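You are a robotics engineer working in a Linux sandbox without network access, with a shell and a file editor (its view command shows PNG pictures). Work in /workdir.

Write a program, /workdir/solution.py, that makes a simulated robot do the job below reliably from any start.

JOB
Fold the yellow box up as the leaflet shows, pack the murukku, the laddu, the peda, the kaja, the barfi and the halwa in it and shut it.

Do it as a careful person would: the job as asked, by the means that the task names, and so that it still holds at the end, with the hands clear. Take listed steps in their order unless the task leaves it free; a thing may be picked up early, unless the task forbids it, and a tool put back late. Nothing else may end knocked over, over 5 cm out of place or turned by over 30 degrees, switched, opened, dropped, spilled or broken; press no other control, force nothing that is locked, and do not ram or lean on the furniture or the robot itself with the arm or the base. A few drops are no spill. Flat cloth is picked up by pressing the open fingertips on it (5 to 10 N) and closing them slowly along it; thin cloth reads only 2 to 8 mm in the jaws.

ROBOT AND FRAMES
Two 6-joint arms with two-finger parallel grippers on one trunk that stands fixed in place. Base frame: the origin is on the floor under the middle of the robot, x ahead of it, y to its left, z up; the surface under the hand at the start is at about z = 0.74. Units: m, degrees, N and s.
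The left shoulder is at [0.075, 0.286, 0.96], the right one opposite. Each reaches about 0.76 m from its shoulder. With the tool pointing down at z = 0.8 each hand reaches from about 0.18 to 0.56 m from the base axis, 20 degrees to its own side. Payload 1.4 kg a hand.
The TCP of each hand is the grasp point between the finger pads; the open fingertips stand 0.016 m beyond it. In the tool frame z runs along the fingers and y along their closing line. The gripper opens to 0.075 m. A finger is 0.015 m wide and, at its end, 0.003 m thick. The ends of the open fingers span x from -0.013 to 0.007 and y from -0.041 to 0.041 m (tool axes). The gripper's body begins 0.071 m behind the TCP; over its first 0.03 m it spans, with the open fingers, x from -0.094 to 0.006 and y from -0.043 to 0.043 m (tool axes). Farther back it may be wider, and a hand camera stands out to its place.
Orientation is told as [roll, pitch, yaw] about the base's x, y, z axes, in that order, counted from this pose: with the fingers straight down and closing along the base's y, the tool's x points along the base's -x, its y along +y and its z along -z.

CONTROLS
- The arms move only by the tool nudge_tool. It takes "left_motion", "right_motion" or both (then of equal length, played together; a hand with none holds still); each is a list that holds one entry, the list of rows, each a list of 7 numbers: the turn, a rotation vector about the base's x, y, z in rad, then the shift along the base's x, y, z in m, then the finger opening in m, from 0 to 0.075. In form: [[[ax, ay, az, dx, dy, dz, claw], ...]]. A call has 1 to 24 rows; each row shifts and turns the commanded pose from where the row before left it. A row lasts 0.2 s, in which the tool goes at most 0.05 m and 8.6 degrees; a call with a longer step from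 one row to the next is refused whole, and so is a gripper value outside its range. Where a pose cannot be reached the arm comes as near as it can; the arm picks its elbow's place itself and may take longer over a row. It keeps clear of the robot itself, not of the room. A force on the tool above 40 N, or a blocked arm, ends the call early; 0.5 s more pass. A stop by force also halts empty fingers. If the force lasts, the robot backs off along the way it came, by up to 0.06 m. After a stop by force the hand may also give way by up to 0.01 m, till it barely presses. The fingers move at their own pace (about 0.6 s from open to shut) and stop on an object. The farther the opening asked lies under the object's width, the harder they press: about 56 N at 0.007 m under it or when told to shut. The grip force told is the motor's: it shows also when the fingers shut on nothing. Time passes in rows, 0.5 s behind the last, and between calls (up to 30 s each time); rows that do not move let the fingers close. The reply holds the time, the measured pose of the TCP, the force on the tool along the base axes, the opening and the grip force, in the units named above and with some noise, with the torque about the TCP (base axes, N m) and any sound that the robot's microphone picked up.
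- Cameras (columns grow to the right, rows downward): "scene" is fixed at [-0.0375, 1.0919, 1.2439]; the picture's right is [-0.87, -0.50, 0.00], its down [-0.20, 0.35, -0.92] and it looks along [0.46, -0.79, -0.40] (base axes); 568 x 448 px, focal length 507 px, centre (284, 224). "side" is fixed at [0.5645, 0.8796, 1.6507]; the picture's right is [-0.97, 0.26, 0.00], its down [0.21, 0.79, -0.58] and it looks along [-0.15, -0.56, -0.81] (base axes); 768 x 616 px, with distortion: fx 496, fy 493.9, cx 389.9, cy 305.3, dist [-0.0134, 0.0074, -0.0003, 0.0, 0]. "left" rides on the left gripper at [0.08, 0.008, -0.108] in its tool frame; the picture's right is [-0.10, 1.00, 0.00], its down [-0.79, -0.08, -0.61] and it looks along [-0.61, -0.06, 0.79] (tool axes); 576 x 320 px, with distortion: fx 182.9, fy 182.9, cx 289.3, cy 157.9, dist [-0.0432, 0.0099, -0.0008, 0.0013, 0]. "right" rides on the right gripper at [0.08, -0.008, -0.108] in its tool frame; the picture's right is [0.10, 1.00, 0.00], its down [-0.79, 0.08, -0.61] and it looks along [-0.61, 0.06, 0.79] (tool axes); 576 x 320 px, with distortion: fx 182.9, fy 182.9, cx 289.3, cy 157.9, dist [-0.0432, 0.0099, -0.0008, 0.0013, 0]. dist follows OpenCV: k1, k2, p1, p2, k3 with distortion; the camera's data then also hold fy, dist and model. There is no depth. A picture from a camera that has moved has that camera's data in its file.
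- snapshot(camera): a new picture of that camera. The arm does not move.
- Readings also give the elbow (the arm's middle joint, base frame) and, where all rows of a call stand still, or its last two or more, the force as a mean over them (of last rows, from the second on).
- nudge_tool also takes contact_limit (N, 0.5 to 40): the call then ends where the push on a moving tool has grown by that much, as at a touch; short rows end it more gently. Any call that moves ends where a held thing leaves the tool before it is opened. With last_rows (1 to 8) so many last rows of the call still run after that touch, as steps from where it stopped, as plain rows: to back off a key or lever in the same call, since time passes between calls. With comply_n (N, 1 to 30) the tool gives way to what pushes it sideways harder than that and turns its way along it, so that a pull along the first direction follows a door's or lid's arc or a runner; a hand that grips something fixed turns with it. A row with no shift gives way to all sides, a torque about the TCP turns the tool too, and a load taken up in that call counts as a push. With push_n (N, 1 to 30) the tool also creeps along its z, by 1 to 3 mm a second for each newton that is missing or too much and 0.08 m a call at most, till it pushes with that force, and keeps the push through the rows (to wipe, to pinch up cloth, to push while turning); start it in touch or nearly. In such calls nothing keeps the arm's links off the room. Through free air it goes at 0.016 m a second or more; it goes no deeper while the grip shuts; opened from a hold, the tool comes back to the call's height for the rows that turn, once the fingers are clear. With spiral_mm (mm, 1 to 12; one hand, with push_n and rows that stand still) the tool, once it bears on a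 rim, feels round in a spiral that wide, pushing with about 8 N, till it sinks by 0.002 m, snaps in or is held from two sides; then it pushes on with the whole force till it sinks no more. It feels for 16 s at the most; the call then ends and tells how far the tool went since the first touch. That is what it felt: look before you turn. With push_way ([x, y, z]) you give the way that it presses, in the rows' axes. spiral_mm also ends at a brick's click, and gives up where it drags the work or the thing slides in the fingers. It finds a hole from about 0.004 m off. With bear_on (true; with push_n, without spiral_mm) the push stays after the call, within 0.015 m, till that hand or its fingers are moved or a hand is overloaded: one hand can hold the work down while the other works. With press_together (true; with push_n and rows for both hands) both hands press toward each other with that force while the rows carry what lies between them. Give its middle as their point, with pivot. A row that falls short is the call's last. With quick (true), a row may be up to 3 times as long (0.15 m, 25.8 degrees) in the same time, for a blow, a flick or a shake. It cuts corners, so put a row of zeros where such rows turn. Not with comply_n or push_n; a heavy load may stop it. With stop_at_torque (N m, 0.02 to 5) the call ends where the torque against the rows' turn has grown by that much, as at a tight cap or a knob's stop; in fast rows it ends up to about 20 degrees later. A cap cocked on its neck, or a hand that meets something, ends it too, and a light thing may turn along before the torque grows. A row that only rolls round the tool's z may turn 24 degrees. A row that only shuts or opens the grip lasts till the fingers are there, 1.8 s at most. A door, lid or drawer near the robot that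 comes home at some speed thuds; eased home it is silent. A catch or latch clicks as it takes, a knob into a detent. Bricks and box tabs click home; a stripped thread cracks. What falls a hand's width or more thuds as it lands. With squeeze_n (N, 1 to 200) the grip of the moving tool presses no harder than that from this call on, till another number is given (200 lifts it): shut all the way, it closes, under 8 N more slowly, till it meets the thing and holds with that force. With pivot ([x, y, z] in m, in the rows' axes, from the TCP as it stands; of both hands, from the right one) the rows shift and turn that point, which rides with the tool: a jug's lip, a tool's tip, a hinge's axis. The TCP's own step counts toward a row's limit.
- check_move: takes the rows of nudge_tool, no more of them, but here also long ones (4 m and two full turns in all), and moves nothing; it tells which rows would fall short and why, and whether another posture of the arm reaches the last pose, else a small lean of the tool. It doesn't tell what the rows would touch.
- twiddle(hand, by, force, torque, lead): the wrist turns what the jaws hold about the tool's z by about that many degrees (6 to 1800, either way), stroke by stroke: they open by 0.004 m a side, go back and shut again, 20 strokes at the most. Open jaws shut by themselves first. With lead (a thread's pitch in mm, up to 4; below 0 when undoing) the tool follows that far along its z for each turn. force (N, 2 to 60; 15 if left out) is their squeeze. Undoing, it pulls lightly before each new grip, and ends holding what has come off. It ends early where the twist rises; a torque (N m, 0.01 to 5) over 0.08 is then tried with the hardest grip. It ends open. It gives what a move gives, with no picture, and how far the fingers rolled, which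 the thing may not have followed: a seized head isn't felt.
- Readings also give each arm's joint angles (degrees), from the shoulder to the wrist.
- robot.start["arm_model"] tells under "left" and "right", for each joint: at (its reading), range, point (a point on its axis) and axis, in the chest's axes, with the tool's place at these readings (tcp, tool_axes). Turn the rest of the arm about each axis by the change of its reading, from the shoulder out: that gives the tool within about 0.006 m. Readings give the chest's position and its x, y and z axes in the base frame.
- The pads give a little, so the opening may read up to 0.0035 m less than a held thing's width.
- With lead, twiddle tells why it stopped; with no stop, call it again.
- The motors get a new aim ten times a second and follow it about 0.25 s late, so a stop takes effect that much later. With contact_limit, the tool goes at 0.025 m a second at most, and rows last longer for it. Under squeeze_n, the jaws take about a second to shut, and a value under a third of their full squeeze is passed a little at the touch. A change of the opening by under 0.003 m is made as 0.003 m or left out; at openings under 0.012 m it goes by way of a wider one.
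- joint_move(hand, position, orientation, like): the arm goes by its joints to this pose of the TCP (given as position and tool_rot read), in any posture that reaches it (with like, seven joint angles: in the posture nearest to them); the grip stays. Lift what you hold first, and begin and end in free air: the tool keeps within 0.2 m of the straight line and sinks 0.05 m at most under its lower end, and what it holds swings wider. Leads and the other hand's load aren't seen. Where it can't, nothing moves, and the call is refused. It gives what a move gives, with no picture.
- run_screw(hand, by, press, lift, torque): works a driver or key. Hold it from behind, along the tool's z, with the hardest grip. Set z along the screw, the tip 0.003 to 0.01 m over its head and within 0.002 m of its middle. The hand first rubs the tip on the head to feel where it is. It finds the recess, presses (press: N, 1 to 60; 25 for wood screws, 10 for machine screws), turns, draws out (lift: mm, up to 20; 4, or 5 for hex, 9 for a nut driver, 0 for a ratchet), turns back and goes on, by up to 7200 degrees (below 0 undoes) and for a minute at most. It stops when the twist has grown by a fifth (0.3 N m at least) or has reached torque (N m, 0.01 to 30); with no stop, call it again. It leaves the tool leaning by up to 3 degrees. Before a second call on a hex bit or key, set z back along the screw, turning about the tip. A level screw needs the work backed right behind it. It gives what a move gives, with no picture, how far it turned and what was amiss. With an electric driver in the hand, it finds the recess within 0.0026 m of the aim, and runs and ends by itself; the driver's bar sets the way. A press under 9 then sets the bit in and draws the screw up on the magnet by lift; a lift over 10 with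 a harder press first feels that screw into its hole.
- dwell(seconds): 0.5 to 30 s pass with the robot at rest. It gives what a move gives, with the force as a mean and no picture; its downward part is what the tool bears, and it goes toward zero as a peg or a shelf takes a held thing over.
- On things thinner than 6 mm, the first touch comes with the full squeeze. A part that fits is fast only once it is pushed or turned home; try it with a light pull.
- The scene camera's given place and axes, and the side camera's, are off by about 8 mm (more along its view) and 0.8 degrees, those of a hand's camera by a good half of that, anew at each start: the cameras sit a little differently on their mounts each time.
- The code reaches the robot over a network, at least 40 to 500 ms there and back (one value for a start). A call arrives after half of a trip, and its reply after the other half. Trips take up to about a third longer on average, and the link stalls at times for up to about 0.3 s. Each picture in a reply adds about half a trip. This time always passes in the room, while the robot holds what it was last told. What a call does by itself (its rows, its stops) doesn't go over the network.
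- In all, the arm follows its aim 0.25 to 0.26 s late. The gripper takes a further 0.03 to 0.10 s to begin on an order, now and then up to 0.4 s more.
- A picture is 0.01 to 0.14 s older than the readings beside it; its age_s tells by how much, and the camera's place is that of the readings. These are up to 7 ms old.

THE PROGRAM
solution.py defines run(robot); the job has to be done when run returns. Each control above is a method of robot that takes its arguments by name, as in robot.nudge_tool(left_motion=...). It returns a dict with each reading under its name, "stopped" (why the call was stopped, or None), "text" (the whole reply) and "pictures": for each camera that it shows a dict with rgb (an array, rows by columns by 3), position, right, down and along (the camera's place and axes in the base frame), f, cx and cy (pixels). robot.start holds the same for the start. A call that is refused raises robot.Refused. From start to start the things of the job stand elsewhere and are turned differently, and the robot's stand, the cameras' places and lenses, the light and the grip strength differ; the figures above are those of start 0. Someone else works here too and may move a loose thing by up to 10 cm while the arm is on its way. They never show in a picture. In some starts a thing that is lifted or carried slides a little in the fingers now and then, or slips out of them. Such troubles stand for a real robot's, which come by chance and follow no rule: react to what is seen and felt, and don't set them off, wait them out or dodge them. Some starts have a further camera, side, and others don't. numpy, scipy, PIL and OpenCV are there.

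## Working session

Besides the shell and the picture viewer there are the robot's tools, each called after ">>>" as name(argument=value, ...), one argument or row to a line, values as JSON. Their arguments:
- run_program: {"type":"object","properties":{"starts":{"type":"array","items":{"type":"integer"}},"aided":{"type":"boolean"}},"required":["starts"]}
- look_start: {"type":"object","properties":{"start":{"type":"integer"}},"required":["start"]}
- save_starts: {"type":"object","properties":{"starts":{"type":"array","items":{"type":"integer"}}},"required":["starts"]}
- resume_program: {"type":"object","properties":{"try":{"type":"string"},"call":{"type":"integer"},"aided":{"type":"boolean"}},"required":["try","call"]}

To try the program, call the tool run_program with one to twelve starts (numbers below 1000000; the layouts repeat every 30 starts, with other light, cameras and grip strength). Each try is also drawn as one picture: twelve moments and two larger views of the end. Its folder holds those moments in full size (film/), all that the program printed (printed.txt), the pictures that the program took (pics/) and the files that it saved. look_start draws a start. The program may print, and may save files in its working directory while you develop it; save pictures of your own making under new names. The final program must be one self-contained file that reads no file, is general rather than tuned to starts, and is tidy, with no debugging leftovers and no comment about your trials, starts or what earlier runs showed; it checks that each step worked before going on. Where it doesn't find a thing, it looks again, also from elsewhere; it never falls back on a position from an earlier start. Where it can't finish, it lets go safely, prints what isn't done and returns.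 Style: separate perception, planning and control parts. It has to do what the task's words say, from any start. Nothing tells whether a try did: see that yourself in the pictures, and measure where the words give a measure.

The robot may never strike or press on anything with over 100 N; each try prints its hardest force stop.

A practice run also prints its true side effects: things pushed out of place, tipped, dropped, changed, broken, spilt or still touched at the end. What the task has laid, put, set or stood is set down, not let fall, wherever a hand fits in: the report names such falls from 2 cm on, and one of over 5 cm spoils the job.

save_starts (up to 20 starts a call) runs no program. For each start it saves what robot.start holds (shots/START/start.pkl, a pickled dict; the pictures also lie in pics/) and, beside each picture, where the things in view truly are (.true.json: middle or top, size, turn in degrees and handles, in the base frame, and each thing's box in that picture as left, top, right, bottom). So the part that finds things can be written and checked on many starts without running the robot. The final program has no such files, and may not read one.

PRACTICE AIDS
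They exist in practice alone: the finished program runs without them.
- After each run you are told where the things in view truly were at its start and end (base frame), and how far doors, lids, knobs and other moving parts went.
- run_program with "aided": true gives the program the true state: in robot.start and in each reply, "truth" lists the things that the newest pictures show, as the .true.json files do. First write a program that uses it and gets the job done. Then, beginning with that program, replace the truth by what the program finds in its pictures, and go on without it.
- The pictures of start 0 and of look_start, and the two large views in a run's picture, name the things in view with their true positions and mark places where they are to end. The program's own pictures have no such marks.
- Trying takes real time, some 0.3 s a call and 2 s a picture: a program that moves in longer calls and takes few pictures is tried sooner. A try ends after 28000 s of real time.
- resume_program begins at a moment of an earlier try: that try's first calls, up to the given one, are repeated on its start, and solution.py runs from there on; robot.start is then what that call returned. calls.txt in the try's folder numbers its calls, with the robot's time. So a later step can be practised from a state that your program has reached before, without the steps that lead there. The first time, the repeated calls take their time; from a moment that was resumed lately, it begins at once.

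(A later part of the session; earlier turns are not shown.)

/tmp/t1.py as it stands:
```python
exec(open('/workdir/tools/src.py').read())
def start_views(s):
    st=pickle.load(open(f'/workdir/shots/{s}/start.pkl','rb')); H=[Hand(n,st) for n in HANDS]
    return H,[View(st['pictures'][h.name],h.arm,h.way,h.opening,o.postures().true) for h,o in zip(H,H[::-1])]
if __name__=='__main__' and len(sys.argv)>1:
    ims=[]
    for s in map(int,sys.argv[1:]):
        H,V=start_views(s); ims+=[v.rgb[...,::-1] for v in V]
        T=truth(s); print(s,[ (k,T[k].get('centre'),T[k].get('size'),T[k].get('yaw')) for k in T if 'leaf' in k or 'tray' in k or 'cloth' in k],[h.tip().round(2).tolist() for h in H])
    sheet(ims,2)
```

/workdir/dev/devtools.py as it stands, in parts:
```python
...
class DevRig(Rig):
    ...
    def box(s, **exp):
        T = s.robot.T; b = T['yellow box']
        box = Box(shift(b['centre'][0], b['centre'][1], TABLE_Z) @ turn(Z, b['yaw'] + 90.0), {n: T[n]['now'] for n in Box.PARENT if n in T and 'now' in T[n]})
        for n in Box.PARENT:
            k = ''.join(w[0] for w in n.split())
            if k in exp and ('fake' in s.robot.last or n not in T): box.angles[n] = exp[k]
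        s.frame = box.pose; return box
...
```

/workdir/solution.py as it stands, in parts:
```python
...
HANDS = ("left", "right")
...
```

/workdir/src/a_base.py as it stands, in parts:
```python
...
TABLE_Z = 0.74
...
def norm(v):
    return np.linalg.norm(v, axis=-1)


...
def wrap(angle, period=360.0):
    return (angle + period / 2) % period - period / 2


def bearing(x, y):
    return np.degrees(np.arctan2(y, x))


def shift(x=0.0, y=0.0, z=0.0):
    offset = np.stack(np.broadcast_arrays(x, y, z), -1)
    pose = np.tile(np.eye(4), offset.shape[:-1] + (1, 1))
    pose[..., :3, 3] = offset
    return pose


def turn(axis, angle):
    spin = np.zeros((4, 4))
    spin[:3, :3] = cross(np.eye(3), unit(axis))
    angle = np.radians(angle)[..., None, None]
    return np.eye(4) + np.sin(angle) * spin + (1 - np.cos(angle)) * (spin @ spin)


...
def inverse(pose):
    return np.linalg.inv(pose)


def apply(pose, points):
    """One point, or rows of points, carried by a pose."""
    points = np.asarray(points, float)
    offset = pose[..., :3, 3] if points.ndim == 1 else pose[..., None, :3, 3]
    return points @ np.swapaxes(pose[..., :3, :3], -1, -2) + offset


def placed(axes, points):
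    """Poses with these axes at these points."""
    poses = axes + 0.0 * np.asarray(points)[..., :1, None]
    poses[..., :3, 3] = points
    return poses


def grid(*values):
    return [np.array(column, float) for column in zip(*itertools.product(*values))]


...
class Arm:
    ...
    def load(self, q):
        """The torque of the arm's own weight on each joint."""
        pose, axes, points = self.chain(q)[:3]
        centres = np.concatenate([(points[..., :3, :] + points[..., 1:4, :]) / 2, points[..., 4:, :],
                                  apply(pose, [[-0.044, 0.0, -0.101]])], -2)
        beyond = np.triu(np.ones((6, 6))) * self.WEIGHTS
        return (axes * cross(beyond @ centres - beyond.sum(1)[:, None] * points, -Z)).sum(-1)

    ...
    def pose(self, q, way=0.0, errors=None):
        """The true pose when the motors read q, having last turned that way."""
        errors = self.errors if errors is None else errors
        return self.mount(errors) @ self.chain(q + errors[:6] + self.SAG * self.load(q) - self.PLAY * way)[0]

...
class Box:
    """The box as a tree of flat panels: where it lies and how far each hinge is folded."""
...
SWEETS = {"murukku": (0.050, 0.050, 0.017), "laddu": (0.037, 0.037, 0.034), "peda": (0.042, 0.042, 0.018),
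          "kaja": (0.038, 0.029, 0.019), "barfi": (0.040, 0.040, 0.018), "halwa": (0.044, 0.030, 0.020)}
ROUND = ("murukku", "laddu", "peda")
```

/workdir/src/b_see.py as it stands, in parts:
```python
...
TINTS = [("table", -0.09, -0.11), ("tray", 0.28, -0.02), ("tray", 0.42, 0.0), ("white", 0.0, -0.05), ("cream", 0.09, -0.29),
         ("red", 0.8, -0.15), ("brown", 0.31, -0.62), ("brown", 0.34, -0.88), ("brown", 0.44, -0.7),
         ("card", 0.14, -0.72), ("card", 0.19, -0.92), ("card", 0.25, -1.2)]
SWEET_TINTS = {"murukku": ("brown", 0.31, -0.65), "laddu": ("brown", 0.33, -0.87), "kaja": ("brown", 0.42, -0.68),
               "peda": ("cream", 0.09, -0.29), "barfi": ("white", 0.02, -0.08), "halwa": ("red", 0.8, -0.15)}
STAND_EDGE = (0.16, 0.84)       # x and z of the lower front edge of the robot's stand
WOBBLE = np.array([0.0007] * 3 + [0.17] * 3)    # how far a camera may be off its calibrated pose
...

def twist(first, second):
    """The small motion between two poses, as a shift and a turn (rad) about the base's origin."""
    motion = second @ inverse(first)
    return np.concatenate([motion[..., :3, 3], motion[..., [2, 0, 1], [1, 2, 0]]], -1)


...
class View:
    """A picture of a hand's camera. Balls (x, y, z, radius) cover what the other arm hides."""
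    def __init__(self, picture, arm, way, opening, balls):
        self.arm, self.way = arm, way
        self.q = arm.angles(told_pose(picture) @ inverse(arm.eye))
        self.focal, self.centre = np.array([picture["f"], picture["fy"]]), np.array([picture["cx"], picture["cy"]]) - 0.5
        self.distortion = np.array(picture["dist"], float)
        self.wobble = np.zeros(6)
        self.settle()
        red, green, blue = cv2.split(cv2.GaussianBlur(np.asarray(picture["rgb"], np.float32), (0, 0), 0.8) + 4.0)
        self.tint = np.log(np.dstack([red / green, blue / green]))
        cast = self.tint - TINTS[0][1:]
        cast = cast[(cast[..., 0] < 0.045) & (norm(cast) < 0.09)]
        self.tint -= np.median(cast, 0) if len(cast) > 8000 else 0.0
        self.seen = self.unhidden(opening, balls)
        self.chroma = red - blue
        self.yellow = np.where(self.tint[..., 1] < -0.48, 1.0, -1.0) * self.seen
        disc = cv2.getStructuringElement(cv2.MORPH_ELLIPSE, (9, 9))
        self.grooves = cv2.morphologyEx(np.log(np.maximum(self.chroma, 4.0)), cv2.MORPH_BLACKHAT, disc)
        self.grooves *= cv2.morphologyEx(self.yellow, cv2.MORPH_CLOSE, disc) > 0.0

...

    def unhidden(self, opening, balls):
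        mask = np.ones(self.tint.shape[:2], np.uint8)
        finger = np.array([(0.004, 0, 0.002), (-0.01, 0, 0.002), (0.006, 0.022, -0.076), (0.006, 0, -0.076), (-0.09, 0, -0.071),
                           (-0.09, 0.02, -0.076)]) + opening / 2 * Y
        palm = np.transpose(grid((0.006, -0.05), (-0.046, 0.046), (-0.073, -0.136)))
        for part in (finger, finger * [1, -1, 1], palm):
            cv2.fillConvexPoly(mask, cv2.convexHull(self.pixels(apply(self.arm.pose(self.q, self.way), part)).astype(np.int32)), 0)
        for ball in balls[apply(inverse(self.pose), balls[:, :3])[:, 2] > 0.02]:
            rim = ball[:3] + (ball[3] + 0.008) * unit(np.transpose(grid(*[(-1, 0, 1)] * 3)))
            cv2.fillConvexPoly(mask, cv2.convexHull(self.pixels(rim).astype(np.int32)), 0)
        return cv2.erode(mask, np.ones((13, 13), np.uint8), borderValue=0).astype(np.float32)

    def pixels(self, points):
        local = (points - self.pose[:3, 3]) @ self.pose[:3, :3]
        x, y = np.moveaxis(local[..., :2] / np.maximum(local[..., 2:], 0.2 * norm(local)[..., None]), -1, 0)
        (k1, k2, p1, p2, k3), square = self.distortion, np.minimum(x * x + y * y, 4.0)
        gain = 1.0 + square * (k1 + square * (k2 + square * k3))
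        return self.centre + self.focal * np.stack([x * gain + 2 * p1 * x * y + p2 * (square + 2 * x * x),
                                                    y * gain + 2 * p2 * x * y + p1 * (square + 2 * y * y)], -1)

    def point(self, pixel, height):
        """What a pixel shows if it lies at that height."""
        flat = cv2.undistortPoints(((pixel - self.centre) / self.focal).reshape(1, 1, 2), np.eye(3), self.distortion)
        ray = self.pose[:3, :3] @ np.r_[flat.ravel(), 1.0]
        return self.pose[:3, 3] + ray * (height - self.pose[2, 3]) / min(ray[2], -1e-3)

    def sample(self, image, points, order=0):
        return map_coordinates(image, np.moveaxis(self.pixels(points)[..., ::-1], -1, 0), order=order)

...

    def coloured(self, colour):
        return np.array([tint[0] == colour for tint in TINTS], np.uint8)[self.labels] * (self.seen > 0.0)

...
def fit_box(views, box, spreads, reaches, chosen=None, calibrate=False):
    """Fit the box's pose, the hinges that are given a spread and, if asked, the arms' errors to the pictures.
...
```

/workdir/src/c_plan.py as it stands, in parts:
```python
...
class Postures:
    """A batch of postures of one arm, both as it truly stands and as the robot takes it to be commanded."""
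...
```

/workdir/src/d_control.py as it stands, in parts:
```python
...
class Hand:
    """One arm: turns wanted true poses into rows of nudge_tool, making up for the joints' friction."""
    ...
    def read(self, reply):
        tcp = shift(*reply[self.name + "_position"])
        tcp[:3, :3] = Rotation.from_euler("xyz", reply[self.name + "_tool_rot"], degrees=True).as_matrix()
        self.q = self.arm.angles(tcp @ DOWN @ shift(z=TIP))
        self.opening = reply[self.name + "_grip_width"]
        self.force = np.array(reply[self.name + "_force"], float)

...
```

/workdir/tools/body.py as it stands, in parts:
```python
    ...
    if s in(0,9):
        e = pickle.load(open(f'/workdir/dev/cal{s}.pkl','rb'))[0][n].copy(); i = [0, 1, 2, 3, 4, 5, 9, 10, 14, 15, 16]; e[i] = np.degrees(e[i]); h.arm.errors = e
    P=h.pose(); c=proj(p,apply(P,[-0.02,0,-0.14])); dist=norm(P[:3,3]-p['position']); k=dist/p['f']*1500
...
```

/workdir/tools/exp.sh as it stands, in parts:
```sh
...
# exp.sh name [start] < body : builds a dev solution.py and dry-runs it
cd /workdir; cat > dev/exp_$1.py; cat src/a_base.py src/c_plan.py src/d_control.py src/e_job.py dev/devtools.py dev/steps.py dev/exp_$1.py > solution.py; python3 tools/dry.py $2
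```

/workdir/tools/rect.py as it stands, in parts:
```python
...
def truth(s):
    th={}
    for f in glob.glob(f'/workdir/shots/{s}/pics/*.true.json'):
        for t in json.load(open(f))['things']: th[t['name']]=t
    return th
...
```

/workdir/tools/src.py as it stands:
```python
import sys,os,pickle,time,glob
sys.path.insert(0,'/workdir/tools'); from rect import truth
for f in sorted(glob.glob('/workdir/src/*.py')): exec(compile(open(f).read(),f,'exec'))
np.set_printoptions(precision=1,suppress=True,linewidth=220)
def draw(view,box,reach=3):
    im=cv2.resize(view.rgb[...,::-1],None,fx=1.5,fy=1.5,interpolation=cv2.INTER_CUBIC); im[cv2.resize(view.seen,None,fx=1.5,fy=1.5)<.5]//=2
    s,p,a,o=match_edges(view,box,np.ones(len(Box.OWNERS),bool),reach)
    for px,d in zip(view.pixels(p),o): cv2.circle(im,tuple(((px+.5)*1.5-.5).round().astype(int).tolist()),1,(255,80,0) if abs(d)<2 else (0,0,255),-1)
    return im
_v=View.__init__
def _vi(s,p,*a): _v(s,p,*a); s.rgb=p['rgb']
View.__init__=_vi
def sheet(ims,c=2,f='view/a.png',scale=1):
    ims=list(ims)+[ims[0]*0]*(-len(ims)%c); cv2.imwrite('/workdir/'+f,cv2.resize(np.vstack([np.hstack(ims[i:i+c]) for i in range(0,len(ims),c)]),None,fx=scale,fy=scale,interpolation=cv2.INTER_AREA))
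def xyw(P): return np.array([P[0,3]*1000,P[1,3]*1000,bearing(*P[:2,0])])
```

```bash
cd /workdir && python3 - <<'E'
import re
s=open('src/b_see.py').read()
s=s.replace('''        cast = self.tint - TINTS[0][1:]
        cast = cast[(cast[..., 0] < 0.045) & (norm(cast) < 0.09)]
        self.tint -= np.median(cast, 0) if len(cast) > 8000 else 0.0
        self.seen = self.unhidden(opening, balls)
''','''        self.seen = self.unhidden(opening, balls)
        self.tint -= self.cast()
''')
s=s.replace('''    def unhidden(self''','''    def cast(self):
        """The picture's colour cast, judged by the table top."""
        cells = table_cells(TABLE_Z)[:130:3, 40:-40:3]
        cells = cells[self.sample(self.seen, cells) > 0.0]
        casts = np.transpose([self.sample(self.tint[..., k], cells) for k in range(2)]) - TINTS[0][1:]
        casts = casts[norm(casts) < 0.22]
        return np.median(casts, 0) if len(casts) > 60 else 0.0

    def unhidden(self''')
s=s.replace('''def twist(first''','''def table_cells(height):
    x, y = np.mgrid[0.2:0.85:CELL, -0.6:0.75:CELL]
    return np.dstack([x, y, np.full(x.shape, height)])


def twist(first''')
s=s.replace('''STAND_EDGE = (0.16''','''CELL = 0.004                    # width of the cells into which the table top is divided
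STAND_EDGE = (0.16''')
s=s.replace('''SWEET_TINTS = {"murukku": ("brown", 0.31, -0.65), "laddu": ("brown", 0.33, -0.87), "kaja": ("brown", 0.42, -0.68),
               "peda": ("cream", 0.09, -0.29), "barfi": ("white", 0.02, -0.08), "halwa": ("red", 0.8, -0.15)}''',
'''SWEET_TINTS = {"murukku": (0.31, -0.65), "laddu": (0.33, -0.87), "peda": (0.09, -0.29),
               "kaja": (0.42, -0.68), "barfi": (0.02, -0.08), "halwa": (0.8, -0.15)}''')
s=s.replace('''    def coloured(self, colour):
        return np.array([tint[0] == colour for tint in TINTS], np.uint8)''','''    def coloured(self, *colours):
        return np.array([tint[0] in colours for tint in TINTS], np.uint8)''')
s=s.rstrip('\n')+'''


def patches(mask, least):
    """The outlines of the patches in a mask that are at least so many pixels wide, largest first."""
    mask = cv2.morphologyEx(mask.astype(np.uint8), cv2.MORPH_OPEN, cv2.getStructuringElement(cv2.MORPH_ELLIPSE, (least, least)))
    outlines = cv2.findContours(mask, cv2.RETR_EXTERNAL, cv2.CHAIN_APPROX_NONE)[0]
    return [outline[:, 0] for outline in sorted(outlines, key=cv2.contourArea, reverse=True)]


def colour_share(views, colour, cells):
    """The share of the views of each cell in which it has that colour; nan where no view shows it."""
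    seen = sum(view.sample(view.seen, cells) for view in views)
    return sum(view.sample(view.coloured(colour), cells) for view in views) / np.where(seen > 0.0, seen, np.nan)


def find_tray(views):
    """The tray's pose, or None if it isn't seen whole."""
    cells = table_cells(TABLE_Z + TRAY[2] - 0.002)
    for outline in patches(colour_share(views, "tray", cells) >= 0.5, 3)[:2]:
        centre, size, angle = cv2.minAreaRect(cells[outline[:, 1], outline[:, 0], :2].astype(np.float32))
        if np.abs(np.sort(size)[::-1] - TRAY[:2]).max() < 0.016:
            return shift(*centre, TABLE_Z) @ turn(Z, wrap(angle + 90.0 * (size[0] < size[1]), 180.0))
    return None


def find_leaflet(views, box):
    """The x and y at which the leaflet begins, to the left of the box, or None."""
    cells = table_cells(TABLE_Z)
    beside = apply(inverse(box.pose), cells)[..., 1] > 0.16
    for outline in patches(beside & (cells[..., 0] > 0.3) & (colour_share(views, "table", cells) < 0.3), 9)[:1]:
        x, y = cells[outline[:, 1], outline[:, 0], :2].T
        return x[y < y.min() + 0.2].min(), y.min()
    return None


def sweet_shape(name):
    """Points on a sweet's convex hull, from the middle of its foot."""
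    x, y, z = grid(*[(-1.0, 1.0)] * 3)
    if name in ROUND:
        around, z = grid(np.radians(np.arange(0, 360, 20)), np.sin(np.radians(np.arange(-90, 91, 30))))
        power = 2 if name == "laddu" else 4
        x, y = (1.0 - z ** power) ** (1 / power) * np.array([np.cos(around), np.sin(around)])
    return np.c_[x, y, z + 1.0] / 2 * SWEETS[name]


def fit_sweet(view, name, outline):
    """The pose at which a sweet would best fill an outline, and by how many m the two shapes differ."""
    ways = turn(Z, np.arange(0.0, 360.0, 15.0))[:, :2, 0].T
    middle = TRAY_Z + SWEETS[name][2] / 2
    centre = (outline.min(0) + outline.max(0)) / 2
    poses = shift(*view.point(centre, middle)[:2], TRAY_Z) @ turn(Z, np.arange(-90.0, 90.0, 3.0))
    misses = (outline @ ways).max(0) - (view.pixels(apply(poses, sweet_shape(name))) @ ways).max(1)
    offsets = misses @ ways.T / 12
    misses -= offsets @ ways
    misfits = np.hypot(misses.std(1), 0.4 * misses.mean(1))
    place = view.point(centre + offsets[misfits.argmin()], middle)
    return placed(poses[misfits.argmin()], [*place[:2], TRAY_Z]), misfits.min() * norm(place - view.pose[:3, 3]) / view.focal[0]


def find_sweets(view):
    """The poses of the sweets that a picture shows whole."""
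    inner = cv2.erode(view.seen, np.ones((3, 3), np.uint8))
    poses, costs = [], []
    for outline in patches(view.coloured("brown", "cream", "white", "red"), 7):
        place = view.point(outline.mean(0), TRAY_Z)
        if inner[outline[:, 1], outline[:, 0]].all() and norm(place - view.pose[:3, 3]) < 0.5:
            inside = cv2.erode(cv2.fillPoly(np.zeros(inner.shape, np.uint8), [outline], 1), np.ones((5, 5), np.uint8))
            tint = np.median(view.tint[inside > 0], 0)
            fits = [fit_sweet(view, name, outline) for name in SWEETS]
            poses.append([pose for pose, _ in fits])
            costs.append([np.hypot(misfit / 0.0015, norm((tint - SWEET_TINTS[name]) / (0.04 + 0.14 * np.abs(SWEET_TINTS[name]))))
                          for name, (_, misfit) in zip(SWEETS, fits)])
            find_sweets.log.append((place, tint, [m for _, m in fits], costs[-1]))  # DEV
    costs = np.minimum(np.reshape(costs, (-1, len(SWEETS))), 4.0)
    return {list(SWEETS)[k]: poses[patch][k] for patch, k in zip(*linear_sum_assignment(costs)) if costs[patch, k] < 4.0}


find_sweets.log = []  # DEV
'''
open('src/b_see.py','w').write(s)
s=open('src/a_base.py').read()
s=s.replace('''ROUND = ("murukku", "laddu", "peda")
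''','''ROUND = ("murukku", "laddu", "peda")
TRAY = np.array([0.28, 0.20, 0.014])
TRAY_Z = TABLE_Z + 0.004    # the tray's floor
''')
open('src/a_base.py','w').write(s)
E
cat > /tmp/t3.py <<'E'
__name__='x'; exec(open('/tmp/t1.py').read())
from collections import defaultdict
st=defaultdict(list); tints=defaultdict(list); ALL=np.ones(len(Box.OWNERS),bool)
for s in range(30):
    H,V=start_views(s); T=truth(s); t=T['yellow box']; P=shift(*t['centre'][:2],.74)@turn(Z,t['yaw']+90)
    b,due,shown=fit_box(V,Box(P),{},(30,24,16,10,6,4,3,3),calibrate=True); G=P@inverse(b.pose)
    tr=find_tray(V); lf=find_leaflet(V,b); msg=''
    for v in V:
        find_sweets.log.clear(); F=find_sweets(v)
        for n,p in F.items():
            if n not in T: continue
            e=xyw(G@p)-[T[n]['centre'][0]*1000,T[n]['centre'][1]*1000,T[n].get('yaw',0)]; e[2]=wrap(e[2],90 if n=='barfi' else 180)*(n not in ROUND)
            if norm(e[:2])>25: msg+=f' BAD {n} {e}'
            else: st[n].append(e)
        for place,tint,m,c in find_sweets.log:
            for k,n in enumerate(SWEETS):
                if n in T and norm(apply(G,place)[:2]-T[n]['centre'][:2])<.035: tints[n].append([*tint*100,m[k]*1000,c[k],np.delete(c,k).min()])
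    print(s,'tray',None if tr is None or 'pink tray' not in T else xyw(G@tr)-[*np.array(T['pink tray']['centre'][:2])*1000,wrap(T['pink tray']['yaw']+90,180)],'leaf',lf and (np.array(lf)*1000-[0,T['pink tray']['centre'][1]*1000 if 'pink tray' in T else 0]).round(),msg)
for n in SWEETS: print(n,len(st[n]),len(tints[n]),np.mean(st[n],0),np.std(st[n],0),'tint,misfit,cost,next',np.mean(tints[n],0),np.std(tints[n],0))
E
python3 /tmp/t3.py
```

```text
0 tray [-1.   1.2  0.6] leaf [500. 542.] 
1 tray None leaf [500. 500.]  BAD kaja [ -25.  -230.4  -11. ]
2 tray [-7.5 -7.1 -2.1] leaf [664. 518.]  BAD kaja [-137.5 -302.6   12.9] BAD murukku [ 85.5 -84.8  -0. ]
3 tray None leaf [676. 440.]  BAD laddu [  28.9 -263.3   -0. ]
4 tray None leaf [560. 440.]  BAD murukku [ -38.2 -306.3   -0. ] BAD kaja [ -30.9 -219.5  -65.7]
5 tray [-0.5 -1.1  0.5] leaf [568. 476.] 
6 tray [ 1.3 -1.5 -1.4] leaf [536. 514.] 
7 tray [2.9 0.7 1.5] leaf [584. 522.] 
8 tray [-2.7 -0.2  0.1] leaf [520. 549.]  BAD murukku [ 82.4 -94.7   0. ] BAD kaja [ -50.4 -206.1  -83.6]
9 tray [0.  0.6 0.4] leaf [488. 538.] 
10 tray [ 2.9 -1.  -0.1] leaf [528. 483.] 
11 tray [1.  0.1 0. ] leaf [544. 536.] 
12 tray None leaf [512. 260.]  BAD murukku [ 96.  -87.2  -0. ]
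13 tray None leaf [628. 248.]  BAD kaja [-120.9 -272.7  -37.8]
14 tray [-1.9  3.1  1.8] leaf [536. 495.] 
15 tray [-0.3 -6.4 -1.4] leaf [592. 520.]  BAD murukku [ 90.6 -91.9   0. ]
16 tray [ 0.4 -3.1  0.1] leaf [516. 520.] 
17 tray [ 2.2 -0.4  0.6] leaf [544. 498.] 
18 tray [ 1.9 -2.4 -1.8] leaf [580. 548.]  BAD murukku [ 92.5 -96.2  -0. ] BAD kaja [ -44.9 -214.6  -83. ]
19 tray None leaf [616. 440.]  BAD laddu [  -9.4 -199.8    0. ] BAD kaja [  13.6 -339.3   77.1]
20 tray None leaf [564. 500.] 
21 tray None leaf [632. 416.] 
22 tray [-3.5 -0.3 -0.6] leaf [616. 510.]  BAD kaja [-137.2 -316.8    7.5] BAD murukku [ 85.4 -92.2   0. ]
23 tray None leaf [548. 268.] 
24 tray None leaf [500. 452.] 
25 tray None leaf [532. 332.] 
26 tray [ 4.2 -1.5 -0.6] leaf [616. 478.]  BAD murukku [ 94.6 -92.1  -0. ] BAD kaja [ -31.  -216.1  -87.6]
27 tray None leaf [536. 460.]  BAD murukku [ 88.5 -92.4   0. ] BAD kaja [ -39.  -213.3  -84.7]
28 tray None leaf [520. 472.] 
29 tray [-2.9 -2.   0.3] leaf [568. 502.] 
murukku 37 37 [ 0.4 -0.3  0. ] [1.3 1.  0. ] tint,misfit,cost,next [ 31.3 -64.9   1.5   1.    2. ] [1.9 1.9 0.4 0.3 0.2]
laddu 45 48 [ 1.9 -2.   0. ] [3.7 2.9 0. ] tint,misfit,cost,next [ 33.  -88.9   1.6   1.2   2.9] [2.3 4.9 1.2 0.8 0.8]
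peda 4 4 [ 1.9 -1.5  0. ] [1.2 0.7 0. ] tint,misfit,cost,next [  8.8 -31.1   0.6   0.5   3.9] [0.4 0.5 0.  0.  0. ]
kaja 18 26 [ 2.3 -1.6 -6.4] [ 1.6  1.8 11.1] tint,misfit,cost,next [ 36.  -56.2   2.6   2.1   1.8] [2.4 6.1 0.2 0.2 0.2]
barfi 1 1 [11.   1.6  1.4] [0. 0. 0.] tint,misfit,cost,next [  3.6 -12.5   2.4   1.9   2.5] [0. 0. 0. 0. 0.]
halwa 20 21 [ 3.  -1.7  4.7] [3.8 1.9 3.4] tint,misfit,cost,next [ 82.3 -33.3   2.6   3.5   5. ] [1.9 2.3 0.3 0.3 0.1]
```

```bash
cd /workdir && cat > /tmp/t4.py <<'E'
__name__='x'; exec(open('/tmp/t1.py').read())
def dev_hands(s=9):
    st=pickle.load(open(f'/workdir/shots/{s}/start.pkl','rb')); H={n:Hand(n,st) for n in HANDS}; errs=pickle.load(open(f'/workdir/dev/cal{s}.pkl','rb'))[0]
    for n,h in H.items():
        e=errs[n].copy(); i=[0,1,2,3,4,5,9,10,14,15,16]; e[i]=np.degrees(e[i]); h.arm.errors=e
    return H
def snaps(run):
    H=dev_hands()
    for f in sorted(glob.glob(f'/workdir/runs/{run}*/snap*.pkl')):
        c,p,q,now,T=pickle.load(open(f,'rb'))
        if c in H:
            o='left' if c=='right' else 'right'
            yield f[-8:-4],View(p,H[c].arm,q[c][1],q[c][2],Postures(H[o].arm,q[o][0],q[o][2]).true),now,T
if len(sys.argv)==1:
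  ims=[]
  for n,v,now,T in snaps('047'):
    find_sweets.log.clear(); F=find_sweets(v); im=cv2.resize(v.rgb[...,::-1],None,fx=2,fy=2,interpolation=cv2.INTER_CUBIC)
    for o in patches(v.coloured("brown", "cream", "white", "red"), 7): cv2.polylines(im,[o*2+1],True,(255,0,0))
    for k,p in F.items():
        px=v.pixels(apply(p,sweet_shape(k))); cv2.polylines(im,[cv2.convexHull((px*2+1).astype(np.int32))],True,(0,255,0)); cv2.putText(im,k,tuple((px.max(0)*2).astype(int).tolist()),0,.45,(255,255,255))
    ims.append(im[:400,290:870])
  sheet(ims[:6],3)
E
python3 /tmp/t4.py
```

```text
(no output)
```

View /workdir/view/a.png

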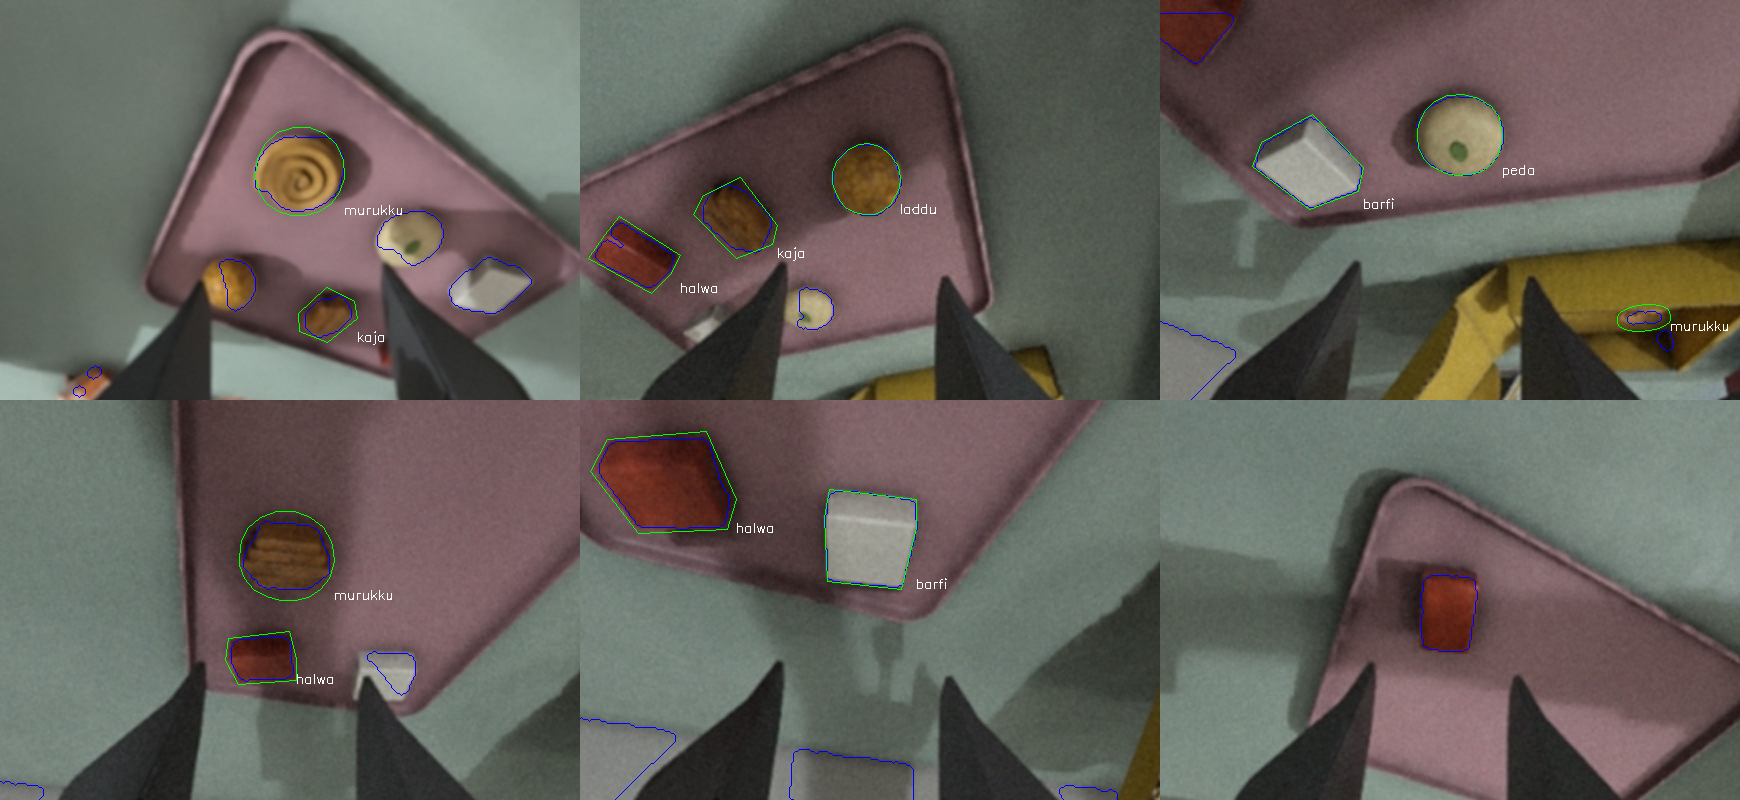

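```bash
cd /workdir && cat > /tmp/t5.py <<'E'
import sys; sys.argv=['x','1']
exec(open('/tmp/t4.py').read())
from collections import defaultdict
from scipy.optimize import minimize
ALL=np.ones(len(Box.OWNERS),bool); D=defaultdict(list)
class Lite:
    pixels=View.pixels; point=View.point
    def __init__(s,v): s.pose,s.focal,s.centre,s.distortion=v.pose,v.focal,v.centre,v.distortion
def collect(v,T,G):
    inner=cv2.erode(v.seen,np.ones((3,3),np.uint8))
    for o in patches(cv2.morphologyEx(v.coloured("brown","cream","white","red"),cv2.MORPH_CLOSE,np.ones((3,3),np.uint8)),7):
        p=apply(G,v.point(o.mean(0),TRAY_Z+.01))
        if not inner[o[:,1],o[:,0]].all() or norm(p-v.pose[:3,3])>.42: continue
        for n in SWEETS:
            if n in T and norm(p[:2]-T[n]['centre'][:2])<.015 and T[n]['centre'][1]<T['yellow box']['centre'][1]-.15:
                ins=cv2.erode(cv2.fillPoly(np.zeros(inner.shape,np.uint8),[o],1),np.ones((5,5),np.uint8)); D[n].append((Lite(v),o,np.median(v.tint[ins>0],0),T[n].get('yaw',0)))
for s in range(30):
    H,V=start_views(s); T=truth(s); t=T['yellow box']; P=shift(*t['centre'][:2],.74)@turn(Z,t['yaw']+90)
    b=fit_box(V,Box(P),{},(30,24,16,10,6,4,3,3),calibrate=True)[0]
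    for v in V: collect(v,T,P@inverse(b.pose))
for s in (0,9):
    H=dev_hands(s); T=truth(s)
    for hand,r,pic,_,_ in pickle.load(open(f'runs/004_start{s}/cal.pkl','rb'))[1]:
        collect(View(pic,H[hand].arm,np.zeros(6),r[hand+'_grip_width'],np.zeros((0,4))),T,np.eye(4))
for n,v,now,T in list(snaps('047'))[:6]:
    for _ in range(3): collect(v,T,np.eye(4))
def shape(size,p,q):
    a,z=grid(np.radians(np.arange(0,360,15)),np.sin(np.radians(np.arange(-90,91,22.5)))); c,s_=np.cos(a),np.sin(a)
    r=(1-abs(z)**q)**(1/q)/(abs(c)**p+abs(s_)**p)**(1/p); return np.c_[r*c,r*s_,z]/2*size
for n in SWEETS:
    L=D[n]; L=L[::max(1,len(L)//30)]; best=[]
    for p in ((2,) if n in ROUND else (3,4,8,20)):
        for q in (2,3,5,12):
            for d in (0,.0015,.003,.0045):
                S=shape(np.array(SWEETS[n])-d,p,q)+[0,0,SWEETS[n][2]/2]; sweet_shape=lambda _:S
                F=[fit_sweet(v,n,o) for v,o,_,_ in L]; ye=[wrap(bearing(*f[0][:2,0])-l[3],90 if n=='barfi' else 180) for f,l in zip(F,L)]
                best.append((round(1000*np.mean([f[1] for f in F]),2),p,q,d,round(np.median(np.abs(ye))),round(np.max(np.abs(ye)))))
    t=np.array([l[2] for l in D[n]])*100
    print(n,len(D[n]),[tuple(map(float,b)) for b in sorted(best)[:2]],t.mean(0),t.std(0))
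E
python3 /tmp/t5.py
```

```text
murukku 46 [(1.4, 2.0, 2.0, 0.0, 40.0, 90.0), (1.42, 2.0, 2.0, 0.0015, 42.0, 88.0)] [ 30.9 -63.7] [1.7 2.6]
laddu 28 [(0.81, 2.0, 2.0, 0.0, 42.0, 90.0), (0.82, 2.0, 3.0, 0.0, 38.0, 89.0)] [ 32.9 -90.3] [2.8 4.1]
peda 26 [(0.6, 2.0, 3.0, 0.0, 30.0, 83.0), (0.78, 2.0, 3.0, 0.0015, 38.0, 77.0)] [  9.  -30.7] [0.9 1.2]
kaja 30 [(1.04, 3.0, 5.0, 0.0, 4.0, 11.0), (1.12, 3.0, 12.0, 0.0, 4.0, 17.0)] [ 38.3 -58.3] [3.3 5.9]
barfi 27 [(1.21, 8.0, 12.0, 0.0, 3.0, 15.0), (1.3, 20.0, 12.0, 0.0015, 3.0, 15.0)] [ 2.3 -9.7] [1.5 2.1]
halwa 17 [(0.73, 8.0, 12.0, 0.0015, 1.0, 4.0), (0.81, 8.0, 5.0, 0.0, 1.0, 4.0)] [ 82.5 -33. ] [4.5 5.9]
```

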